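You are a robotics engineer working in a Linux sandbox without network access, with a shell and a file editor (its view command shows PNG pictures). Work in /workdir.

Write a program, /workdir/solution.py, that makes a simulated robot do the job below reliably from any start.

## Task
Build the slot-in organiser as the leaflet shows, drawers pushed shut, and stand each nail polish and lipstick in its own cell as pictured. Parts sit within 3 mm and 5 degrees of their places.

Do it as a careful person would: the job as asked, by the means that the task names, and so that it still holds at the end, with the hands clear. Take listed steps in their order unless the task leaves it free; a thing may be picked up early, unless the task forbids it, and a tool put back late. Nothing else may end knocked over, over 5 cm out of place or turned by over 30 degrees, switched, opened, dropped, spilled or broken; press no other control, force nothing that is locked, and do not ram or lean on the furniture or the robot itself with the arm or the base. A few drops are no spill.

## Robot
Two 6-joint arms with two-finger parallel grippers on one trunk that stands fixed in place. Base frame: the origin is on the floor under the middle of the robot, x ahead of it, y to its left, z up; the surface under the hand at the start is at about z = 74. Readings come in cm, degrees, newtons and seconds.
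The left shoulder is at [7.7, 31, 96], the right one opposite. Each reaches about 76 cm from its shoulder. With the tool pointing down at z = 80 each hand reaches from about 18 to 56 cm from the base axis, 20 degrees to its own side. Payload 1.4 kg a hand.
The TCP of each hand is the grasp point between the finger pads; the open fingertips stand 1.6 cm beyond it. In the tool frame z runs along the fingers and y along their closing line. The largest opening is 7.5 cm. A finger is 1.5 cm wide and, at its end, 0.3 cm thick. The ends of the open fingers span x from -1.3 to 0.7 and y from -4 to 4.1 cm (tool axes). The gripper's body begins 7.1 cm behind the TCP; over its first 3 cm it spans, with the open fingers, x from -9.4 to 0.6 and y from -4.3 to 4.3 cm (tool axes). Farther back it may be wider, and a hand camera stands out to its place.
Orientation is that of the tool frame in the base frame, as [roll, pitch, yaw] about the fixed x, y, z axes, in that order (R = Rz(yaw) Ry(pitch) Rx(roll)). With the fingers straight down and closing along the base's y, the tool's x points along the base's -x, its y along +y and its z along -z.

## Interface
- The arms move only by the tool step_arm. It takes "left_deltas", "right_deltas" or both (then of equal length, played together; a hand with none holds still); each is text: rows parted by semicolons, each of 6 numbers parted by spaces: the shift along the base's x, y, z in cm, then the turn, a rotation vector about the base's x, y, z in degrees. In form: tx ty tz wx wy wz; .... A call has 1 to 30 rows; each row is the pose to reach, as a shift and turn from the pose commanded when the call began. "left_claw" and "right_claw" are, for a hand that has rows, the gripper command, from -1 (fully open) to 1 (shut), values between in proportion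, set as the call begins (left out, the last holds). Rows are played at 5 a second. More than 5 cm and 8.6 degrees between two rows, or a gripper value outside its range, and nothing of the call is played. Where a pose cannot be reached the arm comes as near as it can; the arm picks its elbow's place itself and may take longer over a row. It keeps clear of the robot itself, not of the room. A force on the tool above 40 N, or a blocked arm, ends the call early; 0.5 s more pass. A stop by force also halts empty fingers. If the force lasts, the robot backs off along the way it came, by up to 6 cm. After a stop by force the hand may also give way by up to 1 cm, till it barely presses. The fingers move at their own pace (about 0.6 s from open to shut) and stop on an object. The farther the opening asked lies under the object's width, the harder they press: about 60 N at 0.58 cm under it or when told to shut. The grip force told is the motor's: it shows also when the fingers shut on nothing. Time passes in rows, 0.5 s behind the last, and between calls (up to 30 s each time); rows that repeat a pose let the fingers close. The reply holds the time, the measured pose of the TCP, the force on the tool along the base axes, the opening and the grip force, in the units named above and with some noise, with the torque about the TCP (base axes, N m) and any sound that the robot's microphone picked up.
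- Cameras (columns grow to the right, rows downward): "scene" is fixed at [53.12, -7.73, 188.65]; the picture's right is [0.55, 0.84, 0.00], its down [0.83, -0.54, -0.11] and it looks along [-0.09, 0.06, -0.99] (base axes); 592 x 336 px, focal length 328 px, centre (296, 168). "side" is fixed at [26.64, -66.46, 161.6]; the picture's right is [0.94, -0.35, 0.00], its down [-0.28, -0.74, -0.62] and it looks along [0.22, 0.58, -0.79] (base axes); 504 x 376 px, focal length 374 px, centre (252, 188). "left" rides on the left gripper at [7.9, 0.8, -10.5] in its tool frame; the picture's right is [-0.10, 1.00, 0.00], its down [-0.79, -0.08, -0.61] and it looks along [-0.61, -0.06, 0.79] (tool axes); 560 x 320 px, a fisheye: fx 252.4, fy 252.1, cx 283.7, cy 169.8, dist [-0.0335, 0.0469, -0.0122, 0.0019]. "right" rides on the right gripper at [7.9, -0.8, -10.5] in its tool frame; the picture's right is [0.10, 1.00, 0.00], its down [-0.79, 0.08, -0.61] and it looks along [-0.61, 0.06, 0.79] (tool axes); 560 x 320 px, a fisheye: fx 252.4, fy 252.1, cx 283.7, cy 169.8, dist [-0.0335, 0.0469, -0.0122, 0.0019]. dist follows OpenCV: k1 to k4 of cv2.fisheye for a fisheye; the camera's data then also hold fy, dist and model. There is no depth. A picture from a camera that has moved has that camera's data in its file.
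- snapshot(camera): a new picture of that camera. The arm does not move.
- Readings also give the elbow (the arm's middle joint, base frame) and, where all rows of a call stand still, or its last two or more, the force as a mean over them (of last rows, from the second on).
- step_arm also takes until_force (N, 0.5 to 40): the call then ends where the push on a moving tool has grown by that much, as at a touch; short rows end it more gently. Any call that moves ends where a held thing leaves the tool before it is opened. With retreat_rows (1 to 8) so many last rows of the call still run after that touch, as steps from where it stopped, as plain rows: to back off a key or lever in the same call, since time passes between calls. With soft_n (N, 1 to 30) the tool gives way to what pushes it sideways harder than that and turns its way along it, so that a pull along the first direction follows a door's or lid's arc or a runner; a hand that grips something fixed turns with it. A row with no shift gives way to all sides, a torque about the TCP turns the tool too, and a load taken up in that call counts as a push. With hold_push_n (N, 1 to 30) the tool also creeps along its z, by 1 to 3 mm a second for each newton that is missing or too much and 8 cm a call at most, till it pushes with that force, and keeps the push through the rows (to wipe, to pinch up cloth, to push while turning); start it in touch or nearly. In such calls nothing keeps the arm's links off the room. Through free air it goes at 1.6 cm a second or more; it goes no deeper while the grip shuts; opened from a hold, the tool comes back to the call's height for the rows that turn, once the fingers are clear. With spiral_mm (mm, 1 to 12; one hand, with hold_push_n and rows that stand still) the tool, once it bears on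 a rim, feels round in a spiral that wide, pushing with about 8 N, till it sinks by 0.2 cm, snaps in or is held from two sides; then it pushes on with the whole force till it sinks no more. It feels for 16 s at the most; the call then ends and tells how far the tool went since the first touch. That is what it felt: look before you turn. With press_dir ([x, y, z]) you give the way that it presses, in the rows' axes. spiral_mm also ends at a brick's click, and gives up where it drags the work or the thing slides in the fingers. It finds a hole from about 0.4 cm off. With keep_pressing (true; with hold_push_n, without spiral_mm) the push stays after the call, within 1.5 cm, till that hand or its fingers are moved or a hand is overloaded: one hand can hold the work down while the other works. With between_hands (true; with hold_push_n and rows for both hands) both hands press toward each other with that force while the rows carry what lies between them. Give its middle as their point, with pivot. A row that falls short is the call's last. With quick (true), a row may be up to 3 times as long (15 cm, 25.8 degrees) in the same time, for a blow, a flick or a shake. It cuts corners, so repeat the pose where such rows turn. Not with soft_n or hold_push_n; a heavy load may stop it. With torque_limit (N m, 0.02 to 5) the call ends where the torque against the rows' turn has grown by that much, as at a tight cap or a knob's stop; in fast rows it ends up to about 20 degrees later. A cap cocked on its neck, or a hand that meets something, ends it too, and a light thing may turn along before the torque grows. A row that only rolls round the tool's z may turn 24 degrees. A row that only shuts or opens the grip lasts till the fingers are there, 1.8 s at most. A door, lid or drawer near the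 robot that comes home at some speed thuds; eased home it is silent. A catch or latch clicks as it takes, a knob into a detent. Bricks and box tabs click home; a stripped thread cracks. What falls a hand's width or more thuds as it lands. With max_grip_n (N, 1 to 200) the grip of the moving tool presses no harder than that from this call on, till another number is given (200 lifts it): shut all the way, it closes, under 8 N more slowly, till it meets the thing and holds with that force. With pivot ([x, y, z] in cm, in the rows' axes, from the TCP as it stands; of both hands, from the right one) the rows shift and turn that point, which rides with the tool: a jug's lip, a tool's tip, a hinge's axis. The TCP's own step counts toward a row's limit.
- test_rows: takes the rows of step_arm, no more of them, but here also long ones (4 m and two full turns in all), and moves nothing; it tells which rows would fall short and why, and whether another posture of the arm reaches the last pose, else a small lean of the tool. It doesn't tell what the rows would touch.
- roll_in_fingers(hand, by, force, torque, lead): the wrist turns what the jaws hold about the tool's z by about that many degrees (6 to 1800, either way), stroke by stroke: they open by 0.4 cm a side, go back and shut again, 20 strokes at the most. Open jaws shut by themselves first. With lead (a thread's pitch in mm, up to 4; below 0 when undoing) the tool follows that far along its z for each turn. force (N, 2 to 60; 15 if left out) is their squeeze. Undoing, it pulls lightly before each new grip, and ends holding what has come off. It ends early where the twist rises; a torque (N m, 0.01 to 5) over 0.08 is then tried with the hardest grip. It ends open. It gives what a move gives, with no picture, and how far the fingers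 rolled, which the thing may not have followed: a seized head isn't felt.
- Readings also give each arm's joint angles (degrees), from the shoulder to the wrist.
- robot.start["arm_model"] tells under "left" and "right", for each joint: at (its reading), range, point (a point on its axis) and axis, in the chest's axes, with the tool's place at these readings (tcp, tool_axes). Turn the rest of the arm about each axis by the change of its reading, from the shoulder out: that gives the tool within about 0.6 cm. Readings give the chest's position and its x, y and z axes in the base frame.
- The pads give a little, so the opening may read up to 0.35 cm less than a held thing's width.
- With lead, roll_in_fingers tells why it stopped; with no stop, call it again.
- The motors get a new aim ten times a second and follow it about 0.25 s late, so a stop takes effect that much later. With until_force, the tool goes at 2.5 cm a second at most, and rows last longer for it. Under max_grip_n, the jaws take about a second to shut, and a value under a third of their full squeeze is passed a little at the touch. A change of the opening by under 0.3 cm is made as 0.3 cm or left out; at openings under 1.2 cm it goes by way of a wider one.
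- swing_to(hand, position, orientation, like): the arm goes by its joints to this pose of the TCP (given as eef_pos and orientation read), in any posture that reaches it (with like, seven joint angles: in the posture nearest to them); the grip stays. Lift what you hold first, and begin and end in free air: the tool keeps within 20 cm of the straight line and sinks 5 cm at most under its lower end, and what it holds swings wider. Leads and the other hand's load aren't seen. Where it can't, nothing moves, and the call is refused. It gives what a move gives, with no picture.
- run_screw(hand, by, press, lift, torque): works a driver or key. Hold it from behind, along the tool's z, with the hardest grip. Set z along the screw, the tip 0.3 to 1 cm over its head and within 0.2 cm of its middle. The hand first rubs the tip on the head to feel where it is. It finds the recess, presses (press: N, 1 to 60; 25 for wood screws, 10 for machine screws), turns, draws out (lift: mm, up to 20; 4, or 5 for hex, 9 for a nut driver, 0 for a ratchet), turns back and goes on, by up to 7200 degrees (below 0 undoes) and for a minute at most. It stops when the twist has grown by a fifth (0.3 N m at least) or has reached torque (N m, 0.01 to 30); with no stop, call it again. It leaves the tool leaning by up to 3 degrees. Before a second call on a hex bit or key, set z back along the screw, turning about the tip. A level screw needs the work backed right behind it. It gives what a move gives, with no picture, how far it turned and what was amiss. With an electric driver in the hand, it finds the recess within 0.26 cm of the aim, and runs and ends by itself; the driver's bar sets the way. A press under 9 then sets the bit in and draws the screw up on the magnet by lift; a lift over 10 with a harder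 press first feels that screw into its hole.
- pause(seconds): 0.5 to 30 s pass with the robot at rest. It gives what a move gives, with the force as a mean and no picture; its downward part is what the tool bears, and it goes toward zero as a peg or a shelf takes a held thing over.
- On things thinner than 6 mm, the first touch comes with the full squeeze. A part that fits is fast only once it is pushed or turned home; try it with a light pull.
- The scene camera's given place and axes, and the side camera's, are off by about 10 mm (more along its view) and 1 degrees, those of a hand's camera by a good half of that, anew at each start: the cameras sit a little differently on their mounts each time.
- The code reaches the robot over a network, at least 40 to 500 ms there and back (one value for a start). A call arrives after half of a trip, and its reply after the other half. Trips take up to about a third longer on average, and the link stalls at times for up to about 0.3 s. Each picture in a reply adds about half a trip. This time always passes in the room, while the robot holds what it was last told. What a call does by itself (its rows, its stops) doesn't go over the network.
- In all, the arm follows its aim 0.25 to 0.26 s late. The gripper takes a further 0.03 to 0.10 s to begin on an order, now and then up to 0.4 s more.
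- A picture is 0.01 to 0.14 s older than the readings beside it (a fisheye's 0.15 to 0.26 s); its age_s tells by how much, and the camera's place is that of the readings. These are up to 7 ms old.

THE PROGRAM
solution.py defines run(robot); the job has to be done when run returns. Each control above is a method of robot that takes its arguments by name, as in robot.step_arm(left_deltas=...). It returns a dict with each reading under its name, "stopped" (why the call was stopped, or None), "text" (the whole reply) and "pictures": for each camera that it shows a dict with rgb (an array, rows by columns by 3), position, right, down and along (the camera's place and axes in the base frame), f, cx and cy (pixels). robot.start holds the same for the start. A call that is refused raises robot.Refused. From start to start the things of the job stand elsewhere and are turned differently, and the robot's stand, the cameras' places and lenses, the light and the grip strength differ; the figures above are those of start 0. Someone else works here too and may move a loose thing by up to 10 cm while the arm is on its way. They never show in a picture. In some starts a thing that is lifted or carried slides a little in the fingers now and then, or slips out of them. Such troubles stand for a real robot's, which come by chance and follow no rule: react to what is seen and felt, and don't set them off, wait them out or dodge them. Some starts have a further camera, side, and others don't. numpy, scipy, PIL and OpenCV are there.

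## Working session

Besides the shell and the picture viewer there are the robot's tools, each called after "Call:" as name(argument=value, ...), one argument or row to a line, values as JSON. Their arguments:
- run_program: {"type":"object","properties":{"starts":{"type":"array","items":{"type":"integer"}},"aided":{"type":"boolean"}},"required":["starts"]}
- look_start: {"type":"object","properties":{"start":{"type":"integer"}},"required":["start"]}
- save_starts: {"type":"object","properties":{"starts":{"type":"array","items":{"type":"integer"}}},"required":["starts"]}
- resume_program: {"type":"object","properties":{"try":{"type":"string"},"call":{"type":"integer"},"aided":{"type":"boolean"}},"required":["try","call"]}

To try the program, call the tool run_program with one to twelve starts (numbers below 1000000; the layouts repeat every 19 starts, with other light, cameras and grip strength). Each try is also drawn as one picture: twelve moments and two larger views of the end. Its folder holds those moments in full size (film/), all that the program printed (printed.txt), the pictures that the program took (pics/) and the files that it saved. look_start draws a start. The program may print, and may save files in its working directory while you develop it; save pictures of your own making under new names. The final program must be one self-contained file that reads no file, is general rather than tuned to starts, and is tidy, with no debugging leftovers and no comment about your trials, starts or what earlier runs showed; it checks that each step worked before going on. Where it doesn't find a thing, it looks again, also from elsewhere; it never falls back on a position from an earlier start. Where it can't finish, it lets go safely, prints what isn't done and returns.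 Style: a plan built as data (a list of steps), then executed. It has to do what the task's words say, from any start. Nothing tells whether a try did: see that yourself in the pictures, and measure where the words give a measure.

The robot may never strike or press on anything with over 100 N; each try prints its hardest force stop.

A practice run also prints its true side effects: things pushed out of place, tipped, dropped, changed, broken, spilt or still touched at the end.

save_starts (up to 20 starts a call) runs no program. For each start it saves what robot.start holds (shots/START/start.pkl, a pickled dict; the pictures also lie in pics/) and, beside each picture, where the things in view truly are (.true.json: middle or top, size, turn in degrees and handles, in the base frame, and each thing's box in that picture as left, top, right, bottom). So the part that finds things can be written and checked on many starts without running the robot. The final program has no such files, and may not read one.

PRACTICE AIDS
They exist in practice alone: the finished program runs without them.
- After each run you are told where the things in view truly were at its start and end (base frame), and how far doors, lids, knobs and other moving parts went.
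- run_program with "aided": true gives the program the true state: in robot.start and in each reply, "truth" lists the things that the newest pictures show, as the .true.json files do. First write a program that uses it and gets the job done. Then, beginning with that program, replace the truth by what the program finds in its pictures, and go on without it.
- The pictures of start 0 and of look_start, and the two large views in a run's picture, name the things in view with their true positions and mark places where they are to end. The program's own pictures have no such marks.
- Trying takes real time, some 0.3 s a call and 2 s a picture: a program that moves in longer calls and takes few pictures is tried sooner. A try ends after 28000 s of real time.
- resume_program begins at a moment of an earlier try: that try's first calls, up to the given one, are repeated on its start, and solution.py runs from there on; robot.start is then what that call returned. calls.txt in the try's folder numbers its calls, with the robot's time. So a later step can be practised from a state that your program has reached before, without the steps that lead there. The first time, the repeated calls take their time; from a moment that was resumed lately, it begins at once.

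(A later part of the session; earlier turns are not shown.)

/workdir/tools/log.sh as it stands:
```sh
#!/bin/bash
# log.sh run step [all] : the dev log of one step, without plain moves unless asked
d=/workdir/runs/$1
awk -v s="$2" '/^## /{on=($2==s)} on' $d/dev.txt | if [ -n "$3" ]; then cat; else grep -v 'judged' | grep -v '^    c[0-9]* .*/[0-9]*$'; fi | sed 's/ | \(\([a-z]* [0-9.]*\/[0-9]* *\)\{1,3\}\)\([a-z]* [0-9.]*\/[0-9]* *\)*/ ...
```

Call:
run_program(
  starts=[117,125,126,127,128,129,130,131,132,133,134,135],
)

```text
start 117: the program ran to its end; ended at 1215 s after 660 calls; force stops 0; side effects: none; picture: runs/053_start117/film.png
truly, at the start (base frame, cm): organiser base middle [50.3, -9.8, 75.0], turned -174.0 degrees; back panel middle [58.7, 21.5, 77.5], turned -90.0 degrees; side panel middle [54.3, 27.8, 77.5], turned -90.0 degrees; side panel middle [54.3, 15.2, 77.5], turned -90.0 degrees; small drawer middle [43.4, -37.1, 76.7], turned -94.0 degrees; small drawer middle [42.6, -49.1, 76.7], turned -94.0 degrees; top deck middle [55.7, -43.9, 76.2], turned -94.0 degrees; long divider middle [49.9, 21.5, 76.0], turned -90.0 degrees; short divider middle [45.7, 27.5, 76.0], turned -90.0 degrees; short divider middle [45.7, 15.5, 76.0], turned -90.0 degrees; short divider middle [41.5, 21.5, 76.0], turned -90.0 degrees; teal nail polish middle [29.1, -27.4, 78.0], turned 18.0 degrees; yellow nail polish middle [35.0, -33.8, 78.5], turned -94.0 degrees; blue nail polish middle [32.4, -47.1, 78.5], turned 71.0 degrees; green nail polish middle [34.6, -39.6, 78.5], turned -94.0 degrees; red lipstick middle [63.9, 29.0, 77.7], turned 162.0 degrees
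truly, at the end (base frame, cm): organiser base middle [40.1, -5.6, 75.0], turned -108.0 degrees; back panel middle [43.6, -6.7, 77.8], turned -108.0 degrees; side panel middle [42.9, 2.9, 77.8], turned -18.0 degrees; side panel middle [37.5, -14.1, 77.8], turned -18.0 degrees; small drawer middle [37.3, -9.4, 77.8], turned -108.0 degrees; small drawer middle [40.0, -0.9, 77.8], turned -108.0 degrees; top deck middle [40.1, -5.6, 81.9], turned -107.0 degrees; long divider middle [40.1, -5.6, 82.7], turned 73.0 degrees; short divider middle [41.4, -1.4, 82.7], turned -17.0 degrees; short divider middle [38.8, -9.8, 82.7], turned -17.0 degrees; short divider middle [40.1, -5.6, 82.7], turned -17.0 degrees; teal nail polish middle [44.0, 0.1, 85.2], turned 120.0 degrees; yellow nail polish middle [42.6, -4.0, 85.2], turned 69.0 degrees; blue nail polish middle [41.3, -8.1, 85.2], turned 113.0 degrees; green nail polish middle [40.0, -12.3, 85.2], turned 128.0 degrees; red lipstick middle [40.1, 1.2, 84.9], turned 129.0 degrees
F 6 c119 the right side did not slip in
F 25 c634 the orange lipstick did not go home
done to 99

start 125: the program ran to its end; ended at 1351 s after 700 calls; force stops 0; side effects: none; picture: runs/053_start125/film.png
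truly, at the start (base frame, cm): organiser base middle [51.5, -20.0, 75.0], turned -94.0 degrees; back panel middle [58.7, 11.5, 77.5], turned -90.0 degrees; side panel middle [54.3, 17.8, 77.5], turned -90.0 degrees; side panel middle [54.3, 5.2, 77.5], turned -90.0 degrees; small drawer middle [33.1, -23.2, 76.2], turned 30.0 degrees; small drawer middle [42.4, -55.1, 76.7], turned 87.0 degrees; top deck middle [56.1, -51.2, 76.2], turned -101.0 degrees; long divider middle [49.9, 11.5, 76.0], turned -90.0 degrees; short divider middle [45.7, 17.5, 76.0], turned -90.0 degrees; short divider middle [45.7, 5.5, 76.0], turned -90.0 degrees; short divider middle [41.5, 11.5, 76.0], turned -90.0 degrees; teal nail polish middle [41.8, -65.7, 78.0], turned 57.0 degrees; yellow nail polish middle [36.8, -38.6, 78.5], turned -101.0 degrees; blue nail polish middle [41.0, -46.5, 78.5], turned 64.0 degrees; green nail polish middle [34.8, -46.4, 78.5], turned 66.0 degrees; red lipstick middle [35.4, 22.9, 78.2], turned -91.0 degrees
truly, at the end (base frame, cm): organiser base middle [41.2, -15.6, 75.0], turned -136.0 degrees; back panel middle [43.7, -18.3, 77.8], turned -136.0 degrees; side panel middle [47.7, -9.5, 77.8], turned -46.0 degrees; side panel middle [34.8, -21.8, 77.8], turned -46.0 degrees; small drawer middle [43.3, -11.4, 77.8], turned -136.0 degrees; small drawer middle [36.9, -17.5, 77.8], turned -136.0 degrees; top deck middle [41.1, -15.7, 81.9], turned -136.0 degrees; long divider middle [41.1, -15.6, 82.7], turned -136.0 degrees; short divider middle [44.3, -12.6, 82.7], turned 134.0 degrees; short divider middle [38.0, -18.7, 82.7], turned 134.0 degrees; short divider middle [41.2, -15.6, 82.7], turned 134.0 degrees; teal nail polish middle [47.3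, -12.6, 85.2], turned 131.0 degrees; yellow nail polish middle [44.2, -15.6, 85.2], turned -104.0 degrees; blue nail polish middle [41.0, -18.6, 85.2], turned 108.0 degrees; green nail polish middle [37.8, -21.5, 85.2], turned -55.0 degrees; red lipstick middle [44.6, -9.8, 84.9], turned -61.0 degrees
done to 99

start 126: the program ran to its end; ended at 1890 s after 824 calls; force stops 0; side effects: none; picture: runs/053_start126/film.png
truly, at the start (base frame, cm): organiser base middle [59.9, 2.2, 75.0], turned -108.0 degrees; back panel middle [71.2, 30.9, 77.5], turned -91.0 degrees; side panel middle [66.9, 37.2, 77.5], turned -91.0 degrees; side panel middle [66.7, 24.6, 77.5], turned -91.0 degrees; small drawer middle [42.4, -8.6, 76.2], turned -95.0 degrees; small drawer middle [52.8, -37.9, 76.7], turned -88.0 degrees; top deck middle [65.4, -31.5, 76.2], turned -88.0 degrees; long divider middle [62.4, 31.0, 76.0], turned -91.0 degrees; short divider middle [58.2, 37.0, 76.0], turned -91.0 degrees; short divider middle [58.1, 25.0, 76.0], turned -91.0 degrees; short divider middle [54.0, 31.1, 76.0], turned -91.0 degrees; teal nail polish middle [49.9, -30.3, 78.5], turned 164.0 degrees; yellow nail polish middle [43.8, -23.4, 78.5], turned -88.0 degrees; blue nail polish middle [44.3, -40.8, 78.5], turned -88.0 degrees; green nail polish middle [55.0, -29.5, 78.5], turned -172.0 degrees; red lipstick middle [54.9, 39.5, 78.2], turned 22.0 degrees
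truly, at the end (base frame, cm): organiser base middle [41.7, 1.2, 75.0], turned -91.0 degrees; back panel middle [45.4, 1.2, 77.8], turned 89.0 degrees; side panel middle [42.0, 10.2, 77.8], turned -1.0 degrees; side panel middle [41.6, -7.6, 77.8], turned -1.0 degrees; small drawer middle [40.1, -3.1, 77.8], turned -91.0 degrees; small drawer middle [40.2, 5.7, 77.8], turned -91.0 degrees; top deck middle [41.7, 1.3, 81.9], turned -91.0 degrees; long divider middle [41.7, 1.3, 82.7], turned 89.0 degrees; short divider middle [41.7, 5.7, 82.7], turned -1.0 degrees; short divider middle [41.6, -3.1, 82.7], turned -1.0 degrees; short divider middle [41.7, 1.3, 82.7], turned 179.0 degrees; teal nail polish middle [44.0, 8.0, 85.2], turned -152.0 degrees; yellow nail polish middle [44.0, 3.6, 85.2], turned -60.0 degrees; blue nail polish middle [43.7, -0.9, 85.2], turned 121.0 degrees; green nail polish middle [43.5, -5.1, 85.2], turned 5.0 degrees; red lipstick middle [39.6, 7.7, 84.9], turned -25.0 degrees
F 23 c695 the pink lipstick does not sit in its place
done to 99

start 127: the program ran to its end; ended at 1606 s after 867 calls; force stops 0; side effects: none; picture: runs/053_start127/film.png
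truly, at the start (base frame, cm): organiser base middle [49.7, -21.5, 75.0], turned -28.0 degrees; back panel middle [68.7, 16.5, 77.5], turned -90.0 degrees; side panel middle [64.3, 22.8, 77.5], turned -90.0 degrees; side panel middle [64.3, 10.2, 77.5], turned -90.0 degrees; small drawer middle [55.2, -42.5, 76.7], turned -95.0 degrees; small drawer middle [54.1, -54.5, 76.7], turned -95.0 degrees; top deck middle [67.4, -49.6, 76.2], turned -95.0 degrees; long divider middle [59.9, 16.5, 76.0], turned -90.0 degrees; short divider middle [55.7, 22.5, 76.0], turned -90.0 degrees; short divider middle [55.7, 10.5, 76.0], turned -90.0 degrees; short divider middle [51.5, 16.5, 76.0], turned -90.0 degrees; teal nail polish middle [45.9, -50.6, 78.5], turned -95.0 degrees; yellow nail polish middle [47.9, -37.4, 78.5], turned -7.0 degrees; blue nail polish middle [41.6, -39.6, 78.0], turned -33.0 degrees; green nail polish middle [46.4, -44.8, 78.5], turned -95.0 degrees; red lipstick middle [45.3, 19.4, 78.2], turned -90.0 degrees
truly, at the end (base frame, cm): organiser base middle [46.8, -11.1, 75.0], turned -135.0 degrees; back panel middle [49.3, -13.8, 77.8], turned -135.0 degrees; side panel middle [53.2, -5.0, 77.8], turned -45.0 degrees; side panel middle [40.5, -17.5, 77.8], turned -45.0 degrees; small drawer middle [48.8, -6.9, 77.8], turned -135.0 degrees; small drawer middle [42.6, -13.0, 77.8], turned -135.0 degrees; top deck middle [46.7, -11.2, 81.9], turned -135.0 degrees; long divider middle [46.7, -11.2, 82.7], turned -135.0 degrees; short divider middle [49.9, -8.1, 82.7], turned -45.0 degrees; short divider middle [43.6, -14.3, 82.7], turned 135.0 degrees; short divider middle [46.7, -11.1, 82.7], turned 135.0 degrees; teal nail polish middle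 [52.9, -7.9, 85.2], turned -111.0 degrees; yellow nail polish middle [49.7, -10.9, 85.2], turned 70.0 degrees; blue nail polish middle [46.7, -14.1, 85.2], turned 45.0 degrees; green nail polish middle [43.6, -17.3, 85.2], turned -36.0 degrees; red lipstick middle [50.1, -5.1, 84.9], turned -165.0 degrees
F 2 c91 the purple lipstick is not where it was
F 11 c330 the second drawer is not where it was
F 11 c344 the second drawer is just out of reach
F 20 c605 stopped in row 9 (right hand): the held thing left the tool;
F 25 c834 the orange lipstick did not go home
done to 99

start 128: the program ran to its end; ended at 1578 s after 766 calls; force stops 0; side effects: none; picture: runs/053_start128/film.png
truly, at the start (base frame, cm): organiser base middle [55.4, -10.1, 75.0], turned -65.0 degrees; back panel middle [63.7, 21.5, 77.5], turned -90.0 degrees; side panel middle [59.3, 27.8, 77.5], turned -90.0 degrees; side panel middle [59.3, 15.2, 77.5], turned -90.0 degrees; small drawer middle [48.9, -38.5, 76.7], turned -88.0 degrees; small drawer middle [49.9, -52.8, 76.7], turned 7.0 degrees; top deck middle [62.0, -44.0, 76.2], turned -88.0 degrees; long divider middle [54.9, 21.5, 76.0], turned -90.0 degrees; short divider middle [50.7, 27.5, 76.0], turned -90.0 degrees; short divider middle [50.7, 15.5, 76.0], turned -90.0 degrees; short divider middle [46.5, 21.5, 76.0], turned -90.0 degrees; teal nail polish middle [40.7, -47.7, 78.5], turned -88.0 degrees; yellow nail polish middle [38.0, -22.7, 78.0], turned -136.0 degrees; blue nail polish middle [34.2, -54.9, 78.0], turned 162.0 degrees; green nail polish middle [35.1, -43.5, 78.0], turned 132.0 degrees; red lipstick middle [54.8, 7.2, 77.7], turned -21.0 degrees
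truly, at the end (base frame, cm): organiser base middle [40.8, -6.1, 75.0], turned -105.0 degrees; back panel middle [44.3, -7.1, 77.8], turned -105.0 degrees; side panel middle [43.3, 2.5, 77.8], turned -15.0 degrees; side panel middle [38.5, -14.7, 77.8], turned -15.0 degrees; small drawer middle [38.1, -9.9, 77.8], turned -105.0 degrees; small drawer middle [40.4, -1.5, 77.8], turned -105.0 degrees; top deck middle [40.8, -6.1, 81.9], turned -105.0 degrees; long divider middle [40.8, -6.1, 82.7], turned -105.0 degrees; short divider middle [42.0, -1.8, 82.7], turned 165.0 degrees; short divider middle [39.7, -10.3, 82.7], turned -15.0 degrees; short divider middle [40.8, -6.1, 82.7], turned -15.0 degrees; teal nail polish middle [44.5, -0.3, 85.2], turned -13.0 degrees; yellow nail polish middle [43.3, -4.4, 85.2], turned -136.0 degrees; blue nail polish middle [42.2, -8.5, 85.2], turned 41.0 degrees; green nail polish middle [41.1, -12.8, 85.2], turned 161.0 degrees; red lipstick middle [40.8, 0.6, 84.9], turned -21.0 degrees
F 5 c125 the left side did not slip in
F 6 c175 the right side did not slip in
F 18 c499 the teal polish does not sit in its place
done to 99

start 129: the program ran to its end; ended at 1404 s after 727 calls; force stops 0; side effects: none; picture: runs/053_start129/film.png
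truly, at the start (base frame, cm): organiser base middle [53.4, -21.4, 75.0], turned -74.0 degrees; back panel middle [58.7, 11.5, 77.5], turned -90.0 degrees; side panel middle [54.3, 17.8, 77.5], turned -90.0 degrees; side panel middle [54.3, 5.2, 77.5], turned -90.0 degrees; small drawer middle [33.3, -27.6, 76.2], turned 57.0 degrees; small drawer middle [43.1, -57.3, 76.7], turned -89.0 degrees; top deck middle [55.8, -51.1, 76.2], turned -89.0 degrees; long divider middle [49.9, 11.5, 76.0], turned -90.0 degrees; short divider middle [45.7, 17.5, 76.0], turned -90.0 degrees; short divider middle [45.7, 5.5, 76.0], turned -90.0 degrees; short divider middle [41.5, 11.5, 76.0], turned -90.0 degrees; teal nail polish middle [39.3, -49.7, 78.5], turned 159.0 degrees; yellow nail polish middle [36.4, -40.6, 78.5], turned -77.0 degrees; blue nail polish middle [41.2, -65.9, 78.0], turned 30.0 degrees; green nail polish middle [34.4, -48.5, 78.5], turned -89.0 degrees; red lipstick middle [40.7, 19.0, 78.2], turned -54.0 degrees
truly, at the end (base frame, cm): organiser base middle [40.3, -15.4, 75.0], turned -136.0 degrees; back panel middle [42.9, -18.0, 77.8], turned -136.0 degrees; side panel middle [46.7, -9.2, 77.8], turned -46.0 degrees; side panel middle [34.0, -21.7, 77.8], turned -46.0 degrees; small drawer middle [42.4, -11.2, 77.8], turned -136.0 degrees; small drawer middle [36.1, -17.3, 77.8], turned -136.0 degrees; top deck middle [40.2, -15.4, 81.9], turned -135.0 degrees; long divider middle [40.2, -15.4, 82.7], turned -135.0 degrees; short divider middle [43.4, -12.3, 82.7], turned 134.0 degrees; short divider middle [37.1, -18.5, 82.7], turned 134.0 degrees; short divider middle [40.3, -15.4, 82.7], turned 134.0 degrees; teal nail polish middle [46.3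, -12.3, 85.2], turned -171.0 degrees; yellow nail polish middle [43.3, -15.2, 85.2], turned -79.0 degrees; blue nail polish middle [40.1, -18.2, 85.2], turned -104.0 degrees; green nail polish middle [37.1, -21.5, 85.2], turned 0.0 degrees; red lipstick middle [43.4, -9.5, 84.9], turned -40.0 degrees
F 8 c232 the rack cannot be dragged to its place
F 8 c234 the rack cannot be dragged to its place
F 8 c236 the rack cannot be dragged to its place
F 8 c240 the rack cannot be dragged to its place
F 8 c240 the rack cannot be dragged to its place
F 8 c240 the rack cannot be dragged to its place
F 8 c240 the rack cannot be dragged to its place
F 8 c240 the rack cannot be dragged to its place
GAVE UP 8 the rack cannot be dragged to its place
F 9 c240 the rack cannot be dragged to its place
done to 99

start 130: the program ran to its end; ended at 1494 s after 830 calls; force stops 0; side effects: none; picture: runs/053_start130/film.png
truly, at the start (base frame, cm): organiser base middle [53.5, -10.2, 75.0], turned -134.0 degrees; back panel middle [63.7, 21.5, 77.5], turned -90.0 degrees; side panel middle [59.3, 27.8, 77.5], turned -90.0 degrees; side panel middle [59.3, 15.2, 77.5], turned -90.0 degrees; small drawer middle [47.7, -35.5, 76.7], turned -90.0 degrees; small drawer middle [47.7, -47.5, 76.7], turned -90.0 degrees; top deck middle [60.5, -41.5, 76.2], turned -90.0 degrees; long divider middle [54.9, 21.5, 76.0], turned -90.0 degrees; short divider middle [50.7, 27.5, 76.0], turned -90.0 degrees; short divider middle [50.7, 15.5, 76.0], turned -90.0 degrees; short divider middle [46.5, 21.5, 76.0], turned -90.0 degrees; teal nail polish middle [39.1, -44.4, 78.5], turned -90.0 degrees; yellow nail polish middle [37.8, -21.6, 78.0], turned 47.0 degrees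; blue nail polish middle [40.5, -56.3, 78.0], turned 30.0 degrees; green nail polish middle [39.1, -38.6, 78.5], turned -90.0 degrees; red lipstick middle [34.2, 35.8, 77.7], turned -49.0 degrees
truly, at the end (base frame, cm): organiser base middle [39.9, -5.1, 75.0], turned -91.0 degrees; back panel middle [43.6, -5.2, 77.8], turned -91.0 degrees; side panel middle [40.1, 3.8, 77.8], turned -1.0 degrees; side panel middle [39.7, -14.0, 77.8], turned -1.0 degrees; small drawer middle [38.2, -9.5, 77.8], turned -91.0 degrees; small drawer middle [38.4, -0.6, 77.8], turned -91.0 degrees; top deck middle [39.8, -5.1, 81.9], turned -91.0 degrees; long divider middle [39.8, -5.1, 82.7], turned -91.0 degrees; short divider middle [39.9, -0.7, 82.7], turned -1.0 degrees; short divider middle [39.8, -9.5, 82.7], turned -1.0 degrees; short divider middle [39.8, -5.1, 82.7], turned -1.0 degrees; teal nail polish middle [41.9, 1.3, 85.2], turned 45.0 degrees; yellow nail polish middle [41.8, -2.8, 85.2], turned -146.0 degrees; blue nail polish middle [41.7, -7.3, 85.2], turned 59.0 degrees; green nail polish middle [41.8, -11.5, 85.2], turned 120.0 degrees; red lipstick middle [38.2, 1.5, 84.9], turned -98.0 degrees
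F 19 c504 the yellow polish did not slip in
F 19 c541 the yellow polish does not sit in its place
F 22 c687 the red lipstick does not sit in its place
done to 99

start 131: the program ran to its end; ended at 435 s after 185 calls; force stops 0; side effects: org side2 is still touched; picture: runs/053_start131/film.png
truly, at the start (base frame, cm): organiser base middle [54.4, -6.6, 75.0], turned -157.0 degrees; back panel middle [63.7, 31.5, 77.5], turned -90.0 degrees; side panel middle [59.3, 37.8, 77.5], turned -90.0 degrees; side panel middle [59.3, 25.2, 77.5], turned -90.0 degrees; small drawer middle [49.8, -26.5, 76.7], turned -86.0 degrees; small drawer middle [50.6, -38.5, 76.7], turned -86.0 degrees; top deck middle [63.0, -31.7, 76.2], turned -86.0 degrees; long divider middle [54.9, 31.5, 76.0], turned -90.0 degrees; short divider middle [50.7, 37.5, 76.0], turned -90.0 degrees; short divider middle [50.7, 25.5, 76.0], turned -90.0 degrees; short divider middle [46.5, 31.5, 76.0], turned -90.0 degrees; teal nail polish middle [34.0, -45.5, 78.0], turned 155.0 degrees; yellow nail polish middle [37.5, -7.2, 78.0], turned -50.0 degrees; blue nail polish middle [42.1, -41.7, 78.5], turned -86.0 degrees; green nail polish middle [41.4, -30.2, 78.5], turned -86.0 degrees; red lipstick middle [45.2, 42.9, 78.2], turned 21.0 degrees
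truly, at the end (base frame, cm): organiser base middle [40.0, 3.2, 75.0], turned -92.0 degrees; back panel middle [43.7, 3.1, 77.9], turned -92.0 degrees; side panel middle [40.4, 12.1, 77.8], turned -2.0 degrees; side panel middle [40.5, -5.5, 83.4], turned -4.0 degrees; small drawer middle [49.8, -26.5, 76.7], turned -86.0 degrees; small drawer middle [50.6, -38.5, 76.7], turned -86.0 degrees; top deck middle [63.0, -31.7, 76.2], turned -86.0 degrees; long divider middle [48.0, 31.3, 76.0], turned -90.0 degrees; short divider middle [43.8, 37.3, 76.0], turned -90.0 degrees; short divider middle [43.7, 25.3, 76.0], turned -91.0 degrees; short divider middle [39.6, 31.4, 76.0], turned -90.0 degrees; teal nail polish middle [34.0, -45.5, 78.0], turned 155.0 degrees; yellow nail polish middle [42.7, 55.1, 78.0], turned -139.0 degrees; blue nail polish middle [42.1, -41.7, 78.5], turned -86.0 degrees; green nail polish middle [41.4, -30.2, 78.5], turned -86.0 degrees; red lipstick middle [38.4, 42.8, 78.2], turned 21.0 degrees
F 6 c150 something is in the way of the left hand
F 6 c154 something is in the way of the left hand
F 6 c158 something is in the way of the left hand
F 6 c163 the right side is not where it was
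F 6 c168 the right side is not where it was
F 6 c172 something is in the way of the left hand
F 6 c176 something is in the way of the left hand
F 6 c180 something is in the way of the left hand
GAVE UP 6 the right side is not where it was

start 132: the program ran to its end; ended at 1667 s after 867 calls; force stops 0; side effects: none; picture: runs/053_start132/film.png
truly, at the start (base frame, cm): organiser base middle [58.8, -7.8, 75.0], turned 84.0 degrees; back panel middle [70.5, 24.6, 77.5], turned -92.0 degrees; side panel middle [66.3, 31.0, 77.5], turned -92.0 degrees; side panel middle [66.0, 18.4, 77.5], turned -92.0 degrees; small drawer middle [54.5, -32.1, 76.7], turned -96.0 degrees; small drawer middle [53.2, -44.1, 76.7], turned -96.0 degrees; top deck middle [66.6, -39.4, 76.2], turned -96.0 degrees; long divider middle [61.7, 24.9, 76.0], turned -92.0 degrees; short divider middle [57.7, 31.0, 76.0], turned -92.0 degrees; short divider middle [57.4, 19.0, 76.0], turned -92.0 degrees; short divider middle [53.3, 25.1, 76.0], turned -92.0 degrees; teal nail polish middle [45.0, -40.1, 78.5], turned -96.0 degrees; yellow nail polish middle [43.7, -20.4, 78.0], turned 81.0 degrees; blue nail polish middle [44.4, -45.9, 78.5], turned -96.0 degrees; green nail polish middle [45.6, -34.3, 78.5], turned -96.0 degrees; red lipstick middle [39.3, 25.4, 77.7], turned -140.0 degrees
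truly, at the end (base frame, cm): organiser base middle [41.1, -0.2, 75.0], turned -90.0 degrees; back panel middle [44.8, -0.2, 77.8], turned -90.0 degrees; side panel middle [41.3, 8.8, 77.8], turned 0.0 degrees; side panel middle [41.2, -9.0, 77.8], turned 0.0 degrees; small drawer middle [39.6, 4.3, 77.8], turned -90.0 degrees; small drawer middle [39.5, -4.6, 77.8], turned -91.0 degrees; top deck middle [41.1, -0.1, 81.9], turned -90.0 degrees; long divider middle [41.1, -0.1, 82.7], turned -90.0 degrees; short divider middle [41.1, 4.3, 82.7], turned 180.0 degrees; short divider middle [41.1, -4.5, 82.7], turned 0.0 degrees; short divider middle [41.1, -0.1, 82.7], turned -180.0 degrees; teal nail polish middle [43.2, 6.4, 85.2], turned 39.0 degrees; yellow nail polish middle [43.3, 2.1, 85.2], turned 111.0 degrees; blue nail polish middle [43.1, -2.3, 85.2], turned -6.0 degrees; green nail polish middle [43.2, -6.6, 85.2], turned -22.0 degrees; red lipstick middle [39.3, 6.5, 84.9], turned -65.0 degrees
F 6 c199 the right side did not slip in
F 24 c743 the purple lipstick did not go home
F 24 c787 the purple lipstick did not go home
done to 99

start 133: the program ran to its end; ended at 1755 s after 970 calls; force stops 0; side effects: none; picture: runs/053_start133/film.png
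truly, at the start (base frame, cm): organiser base middle [51.7, -5.2, 75.0], turned 14.0 degrees; back panel middle [63.7, 26.5, 77.5], turned -90.0 degrees; side panel middle [59.3, 32.8, 77.5], turned -90.0 degrees; side panel middle [59.3, 20.2, 77.5], turned -90.0 degrees; small drawer middle [47.7, -30.5, 76.7], turned -90.0 degrees; small drawer middle [47.7, -42.5, 76.7], turned -90.0 degrees; top deck middle [60.5, -36.5, 76.2], turned -90.0 degrees; long divider middle [54.9, 26.5, 76.0], turned -90.0 degrees; short divider middle [50.7, 32.5, 76.0], turned -90.0 degrees; short divider middle [50.7, 20.5, 76.0], turned -90.0 degrees; short divider middle [46.5, 26.5, 76.0], turned -90.0 degrees; teal nail polish middle [33.6, -36.9, 78.0], turned 130.0 degrees; yellow nail polish middle [41.2, -21.6, 78.0], turned -24.0 degrees; blue nail polish middle [33.9, -42.9, 78.0], turned -93.0 degrees; green nail polish middle [39.7, -37.6, 78.5], turned -81.0 degrees; red lipstick middle [55.0, 12.0, 77.7], turned 39.0 degrees
truly, at the end (base frame, cm): organiser base middle [39.4, 1.2, 75.0], turned -87.0 degrees; back panel middle [43.1, 1.4, 77.8], turned 92.0 degrees; side panel middle [39.1, 10.1, 77.8], turned 3.0 degrees; side panel middle [39.9, -7.7, 77.8], turned 3.0 degrees; small drawer middle [38.0, -3.2, 77.8], turned -88.0 degrees; small drawer middle [37.6, 5.6, 77.8], turned -87.0 degrees; top deck middle [39.4, 1.2, 81.9], turned -87.0 degrees; long divider middle [39.4, 1.2, 82.7], turned -87.0 degrees; short divider middle [39.2, 5.6, 82.7], turned -178.0 degrees; short divider middle [39.6, -3.2, 82.7], turned 2.0 degrees; short divider middle [39.4, 1.2, 82.7], turned 2.0 degrees; teal nail polish middle [41.3, 8.0, 85.2], turned -125.0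 degrees; yellow nail polish middle [41.3, 3.3, 85.2], turned 81.0 degrees; blue nail polish middle [41.5, -0.8, 85.2], turned -47.0 degrees; green nail polish middle [41.7, -5.2, 85.2], turned 130.0 degrees; red lipstick middle [37.2, 7.7, 84.9], turned -156.0 degrees
F 2 c20 the base is not where it was
F 7 c178 stopped in row 7 (right hand): the held thing left the tool;
F 11 c271 stopped in row 6 (right hand): the held thing left the tool;
F 22 c650 the red lipstick does not sit in its place
F 24 c777 the purple lipstick did not go home
F 24 c823 the purple lipstick does not sit in its place
F 24 c874 the purple lipstick did not go home
done to 99

start 134: the program ran to its end; ended at 1645 s after 809 calls; force stops 0; side effects: none; picture: runs/053_start134/film.png
truly, at the start (base frame, cm): organiser base middle [45.2, -2.8, 75.0], turned -19.0 degrees; back panel middle [58.7, 21.5, 77.5], turned -90.0 degrees; side panel middle [54.3, 27.8, 77.5], turned -90.0 degrees; side panel middle [54.3, 15.2, 77.5], turned -90.0 degrees; small drawer middle [41.2, -38.2, 76.7], turned 90.0 degrees; small drawer middle [41.5, -48.1, 76.7], turned -92.0 degrees; top deck middle [54.5, -42.6, 76.2], turned -92.0 degrees; long divider middle [49.9, 21.5, 76.0], turned -90.0 degrees; short divider middle [45.7, 27.5, 76.0], turned -90.0 degrees; short divider middle [45.7, 15.5, 76.0], turned -90.0 degrees; short divider middle [41.5, 21.5, 76.0], turned -90.0 degrees; teal nail polish middle [33.0, -44.6, 78.5], turned -92.0 degrees; yellow nail polish middle [33.4, -21.8, 78.0], turned 62.0 degrees; blue nail polish middle [32.8, -50.4, 78.5], turned -92.0 degrees; green nail polish middle [33.3, -38.8, 78.5], turned -92.0 degrees; red lipstick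 middle [38.4, 32.8, 78.2], turned 89.0 degrees
truly, at the end (base frame, cm): organiser base middle [40.9, -3.8, 75.0], turned -90.0 degrees; back panel middle [44.6, -3.8, 77.8], turned -90.0 degrees; side panel middle [41.0, 5.1, 77.8], turned 0.0 degrees; side panel middle [41.0, -12.7, 77.8], turned 0.0 degrees; small drawer middle [39.3, -8.1, 77.8], turned -90.0 degrees; small drawer middle [39.3, 0.6, 77.8], turned -90.0 degrees; top deck middle [40.9, -3.8, 81.9], turned -90.0 degrees; long divider middle [40.9, -3.8, 82.7], turned 90.0 degrees; short divider middle [40.8, 0.6, 82.7], turned 0.0 degrees; short divider middle [40.9, -8.2, 82.7], turned 0.0 degrees; short divider middle [40.8, -3.8, 82.7], turned 0.0 degrees; teal nail polish middle [42.8, 2.9, 85.2], turned 44.0 degrees; yellow nail polish middle [42.8, -1.6, 85.2], turned 63.0 degrees; blue nail polish middle [42.9, -5.8, 85.2], turned 70.0 degrees; green nail polish middle [42.9, -10.2, 85.2], turned 132.0 degrees; red lipstick middle [38.9, 2.9, 84.9], turned 88.0 degrees
F 19 c467 the yellow polish does not sit in its place
F 19 c500 the yellow polish does not sit in its place
F 23 c688 the pink lipstick did not go home
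done to 99

start 135: the program ran to its end; ended at 1481 s after 751 calls; force stops 0; side effects: none; picture: runs/053_start135/film.png
truly, at the start (base frame, cm): organiser base middle [58.3, -0.3, 75.0], turned -169.0 degrees; back panel middle [68.7, 29.4, 77.5], turned -92.0 degrees; side panel middle [64.6, 35.9, 77.5], turned -92.0 degrees; side panel middle [64.0, 23.3, 77.5], turned -92.0 degrees; small drawer middle [54.9, -23.4, 76.7], turned -90.0 degrees; small drawer middle [54.9, -35.4, 76.7], turned -90.0 degrees; top deck middle [67.7, -29.3, 76.2], turned -90.0 degrees; long divider middle [59.9, 29.8, 76.0], turned -92.0 degrees; short divider middle [56.0, 36.0, 76.0], turned -92.0 degrees; short divider middle [55.5, 24.0, 76.0], turned -92.0 degrees; short divider middle [51.5, 30.1, 76.0], turned -92.0 degrees; teal nail polish middle [46.3, -32.3, 78.5], turned -90.0 degrees; yellow nail polish middle [46.3, -20.7, 78.5], turned -90.0 degrees; blue nail polish middle [41.4, -42.1, 78.0], turned 54.0 degrees; green nail polish middle [41.1, -28.2, 78.0], turned 155.0 degrees; red lipstick middle [54.1, 44.4, 77.7], turned 72.0 degrees
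truly, at the end (base frame, cm): organiser base middle [41.5, 1.8, 75.0], turned -91.0 degrees; back panel middle [45.2, 1.8, 77.8], turned 89.0 degrees; side panel middle [41.7, 10.7, 77.8], turned -1.0 degrees; side panel middle [41.5, -7.1, 77.8], turned -1.0 degrees; small drawer middle [40.0, 6.1, 77.8], turned -91.0 degrees; small drawer middle [39.9, -2.6, 77.8], turned -91.0 degrees; top deck middle [41.4, 1.9, 81.9], turned -91.0 degrees; long divider middle [41.4, 1.8, 82.7], turned 89.0 degrees; short divider middle [41.5, 6.3, 82.7], turned 179.0 degrees; short divider middle [41.4, -2.5, 82.7], turned 0.0 degrees; short divider middle [41.5, 1.9, 82.7], turned 180.0 degrees; teal nail polish middle [43.6, 8.3, 85.2], turned -16.0 degrees; yellow nail polish middle [43.6, 4.1, 85.2], turned -2.0 degrees; blue nail polish middle [43.6, -0.2, 85.2], turned 112.0 degrees; green nail polish middle [43.4, -4.7, 85.2], turned -12.0 degrees; red lipstick middle [39.5, 8.4, 84.9], turned 56.0 degrees
F 2 c26 the base is not where it was
F 21 c560 the deck is not where it was
F 24 c669 stopped in row 19 (left hand): the held thing left the tool;
done to 99
```

```bash
cd /workdir; bash tools/log.sh 053_start131 6 all | cut -c1-190 | head -75
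```

```text
## 6 fit_in right side 0
  SEIZE left ways 0 cost 3.1 [-2.5 0.0 4.0] tool tilt 20
    c139 t336 l n20 at[52.7 29.6 87.1] off[0.21 0.06 0.16 -0.0 -0.2 -0.1] F[-1 0 0] w1.81/0
  L140 0.2s l[-0.23 -0.04 -0.15 0.2 0.5 -0.2] | rigsid 0.96/56 rac 0.94/51 londiv 0.92/66 
    c141 t338 l n2 at[52.7 29.6 87.1] off[0.20 0.03 0.15 -0.0 -0.2 -0.1] F[-1 -0 1] w3.01/0
    c142 t341 l n10 at[52.8 28.9 83.1] off[0.07 0.04 0.21 0.3 -0.3 -0.3] F[0 1 1] w3.01/0
  L143 0.2s l[0.15 0.03 0.00 -0.0 0.0 -0.1] | rigsid 0.88/45 rac 0.94/47 londiv 0.85/92 
    c144 t344 l n9 at[52.6 27.7 80.2] off[-0.02 -0.05 0.00 0.1 -0.1 0.2] F[0 1 1] w3.01/0
    c145 t346 l n4 at[52.6 27.7 80.2] off[-0.05 -0.05 -0.03 0.1 0.0 0.2] F[-1 1 1] w0.51/57
    c146 t349 l n8 at[52.5 27.7 81.7] off[-0.14 -0.05 -0.28 0.0 0.2 0.0] F[-1 -0 -1] w0.50/57
    c147 t354 r n21 at[20.9 -42.6 103.0] off[0.01 -0.08 -0.03 -0.1 -0.3 -0.1] F[0 1 0] w7.47/0
    c148 t359 l n22 at[38.4 -6.1 90.4] off[0.37 0.21 1.88 0.4 -2.0 0.3] F[-2 0 5] w0.51/58
    c149 t362 l n11 at[38.2 -6.1 92.1] off[-0.17 0.04 -0.24 0.3 0.1 -0.2] F[-0 -0 -1] w0.50/57
FAILED something is in the way of the left hand
== f6_0 call 150 cpu 35
## 6 fit_in right side 1
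  L151 0.1s l[0.21 0.28 0.30 0.4 -0.2 -0.3] | rigsid 0.69/48 bacpan 0.83/103 bas 0.90/102 grip[-0.00 -0.01 0.02 -0.0 -0.2 -0.0]
    c152 t366 l n5 at[38.8 -7.1 90.4] off[0.65 -0.50 1.56 -1.5 -2.5 0.3] F[0 1 3] w0.50/57
    c153 t369 l n11 at[38.7 -7.0 92.3] off[-0.06 0.04 -0.16 0.2 0.0 -0.0] F[0 0 -0] w0.50/57
FAILED something is in the way of the left hand
== f6_1 call 154 cpu 35
## 6 fit_in right side 2
  L155 0.1s l[-0.00 0.04 0.02 0.0 0.0 0.1] | rigsid 0.74/47 bacpan 0.90/112 bas 0.91/98 grip[-0.05 -0.02 0.00 -0.2 1.6 0.0]
    c156 t373 l n5 at[38.8 -7.2 90.1] off[0.85 -0.50 1.31 -1.4 -2.6 0.6] F[-0 -1 4] w0.50/57
    c157 t376 l n10 at[38.6 -6.8 91.5] off[-0.22 0.39 -0.63 1.1 0.8 0.0] F[1 -0 -2] w0.50/57
FAILED something is in the way of the left hand
== f6_2 call 158 cpu 35
## 6 fit_in right side 3
  L159 0.1s l[0.28 -0.06 0.02 0.2 0.2 0.1] | rigsid 0.73/48 bacpan 0.82/110 bas 0.36/106 grip[0.01 0.00 0.06 0.1 0.6 0.0]
  L159w 0.1s l[1.25 -0.45 0.62 -1.3 -3.8 0.8] | rigsid 0.73/48 bacpan 0.86/109 bas 0.28/100 grip[0.03 -0.01 -0.02 -0.1 -0.8 -0.1]
    c160 t380 l n5 at[38.6 -7.2 89.7] off[0.48 -0.59 0.88 -1.8 -1.6 -0.1] F[1 0 -1] w0.50/57
    c161 t386 r n24 at[35.9 -21.3 95.8] off[-0.03 -0.03 -0.11 0.0 0.5 -0.2] F[-0 -0 1] w7.47/0
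  L163 0.3s l[-0.20 -0.02 -0.06 -0.0 -0.1 0.4] r[0.14 0.11 -0.31 0.2 -0.2 0.4] | rigsid 0.36/95 bas 0.94/175 bacpan 0.73/143 grip[-0.10 0.00 0.05 0.1 0.0 -0.0]
  L163w 0.4s l[-0.51 -0.09 0.03 -0.1 0.1 0.1] r[0.21 -0.18 -0.36 0.2 -0.3 -0.1] | rigsid 0.48/87 bas 0.93/199 bacpan 0.75/142 grip[-0.46 -0.00 -0.85 0.1 9.9 -0.1]
FAILED the right side is not where it was
== f6_3 call 163 cpu 36
## 6 fit_in right side 4
    c164 t393 r n23 at[20.9 -42.5 103.0] off[-0.06 0.05 -0.06 -0.1 -0.2 0.1] F[-0 0 -0] w7.47/0
    c165 t395 l n4 at[37.5 -7.1 89.0] off[0.22 -0.65 0.32 -1.5 -0.5 -0.3] F[1 -2 -1] w0.50/57
    c166 t400 r n18 at[34.4 -20.3 96.9] off[0.03 -0.00 -0.11 -0.2 -0.1 0.1] F[-0 -1 0] w7.47/0
  L168 0.3s l[0.02 -0.02 -0.01 0.0 0.1 -0.0] r[0.08 -0.19 -0.22 0.3 0.7 -0.7] | rigsid 0.48/91 bas 0.96/176 bacpan 0.80/135 grip[-0.42 -0.03 -0.76 -0.2 5.2 -0.4]
  L168w 0.4s l[0.09 -0.08 -0.04 0.1 0.1 0.0] r[0.17 -0.36 -0.33 0.1 0.6 -0.8] | rigsid 0.48/91 bas 0.96/177 bacpan 0.80/135 grip[-0.57 -0.01 -0.98 -0.2 7.5 -0.2]
FAILED the right side is not where it was
== f6_4 call 168 cpu 37
## 6 fit_in right side 5
    c169 t406 r n17 at[21.0 -42.5 103.0] off[0.07 0.01 -0.07 0.0 -0.1 0.0] F[-0 -0 -0] w7.47/0
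    c170 t408 l n5 at[37.3 -8.3 89.0] off[-0.02 -1.42 0.38 -3.5 -0.3 -0.5] F[-2 -0 -1] w0.50/57
    c171 t411 l n9 at[37.2 -8.5 91.2] off[-0.13 -0.22 0.10 -0.4 0.1 -0.0] F[1 -1 -1] w0.50/57
FAILED something is in the way of the left hand
== f6_5 call 172 cpu 37
## 6 fit_in right side 6
  L173 0.1s l[-0.02 0.08 -0.03 0.0 -0.2 -0.1] | rigsid 0.70/48 bacpan 0.93/95 bas 0.90/101 grip[0.06 -0.02 0.04 -0.3 -1.7 -0.2]
    c174 t414 l n4 at[37.9 -7.9 90.1] off[0.48 -0.88 1.42 -2.2 -2.2 -0.0] F[-1 1 2] w0.50/57
    c175 t417 l n10 at[37.9 -7.9 92.2] off[-0.05 -0.04 0.07 0.1 -0.2 -0.1] F[-1 -0 -0] w0.50/57
FAILED something is in the way of the left hand
== f6_6 call 176 cpu 38
## 6 fit_in right side 7
  L177 0.1s l[-0.02 -0.02 -0.03 0.0 -0.0 0.0] | rigsid 0.67/46 bacpan 0.90/94 bas 0.93/92 grip[0.28 0.01 0.02 0.1 -1.3 -0.1]
  L177w 0.1s l[-0.02 -0.03 -0.03 0.0 -0.1 0.0] | rigsid 0.67/46 bacpan 0.90/95 bas 0.93/92 grip[0.30 0.01 0.01 0.1 -1.3 -0.1]
    c178 t421 l n5 at[37.6 -7.5 90.0] off[0.35 -0.47 1.29 -1.5 -1.8 0.2] F[0 -0 4] w0.50/57
    c179 t424 l n10 at[37.6 -7.5 91.8] off[-0.03 -0.07 -0.23 -0.2 0.2 -0.1] F[-1 1 -2] w0.50/57
FAILED something is in the way of the left hand
== f6_7 call 180 cpu 38
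## 6 fit_in right side 8
  L181 0.2s l[0.01 -0.01 -0.00 -0.0 -0.0 0.0] | rigsid 0.73/47 bacpan 0.06/95 bas 0.93/100 grip[-0.14 -0.00 -0.07 0.0 1.1 -0.0]
  L181w 0.2s l[-0.01 -0.06 0.27 0.3 0.0 -0.0] | rigsid 0.74/47 bacpan 0.08/92 bas 0.81/102 grip[-0.19 -0.00 -0.11 -0.0 1.5 -0.0]
    c182 t428 l n5 at[37.7 -6.1 89.2] off[0.14 0.30 0.49 1.1 -1.0 -0.4] F[1 -1 1] w0.51/56
    c183 t434 r n24 at[35.4 -20.5 95.4] off[-0.00 -0.00 -0.20 -0.2 0.3 0.2] F[-0 -0 0] w7.47/0
  L185 0.3s l[0.07 0.00 0.06 -0.3 -0.1 0.1] r[-0.11 -0.14 -0.16 0.1 0.1 -0.4] | rigsid 0.47/98 bas 0.93/193 bacpan 0.85/125 grip[-0.88 0.07 -1.23 1.1 1.9 -1.5]
  L185w 0.4s l[0.03 -0.09 0.16 -0.7 0.0 0.0] r[-0.06 -0.10 -0.18 0.2 0.1 -0.4] | rigsid 0.51/98 bas 0.94/191 bacpan 0.86/125 grip[-1.14 0.08 -1.63 1.2 4.4 -1.5]
FAILED the right side is not where it was
== end call 185 cpu 40
```

```bash
cd /workdir; d=runs/053_start131; python3 tools/mont.py v/m.png 0.6 2 0 $d/L0143.jpg $d/L0151.jpg $d/L0163.jpg $d/L0163w.jpg; python3 -c "
import cv2; print(cv2.imread('v/m.png').shape)"; grep -n "^SIDE\|SIDE:" -A12 src/80_strokes.py | head -50
```

```text
(1536, 1344, 3)
107:STROKES = {BACK: back_panel_strokes, SIDE: side_panel_strokes, DECK: deck_strokes, LONG: long_divider_strokes,
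108-           SHORT: short_divider_strokes, DRAWER: drawer_strokes,
109-           **{SHAPES[name]: bottle_strokes for name in POLISHES + LIPSTICKS}}
110-
111-
112-def variants(shape):
113-    """The lists of strokes for a part, with either end and either face leading."""
114-    ends = (1, -1) if isinstance(shape, Solid) else (1,)
115-    faces = (1,) if shape in (DECK, LONG, DRAWER) else ends
116-    return [STROKES[shape](end, face) for end in ends for face in faces]
117-
118-
119-def courses(shape):
```

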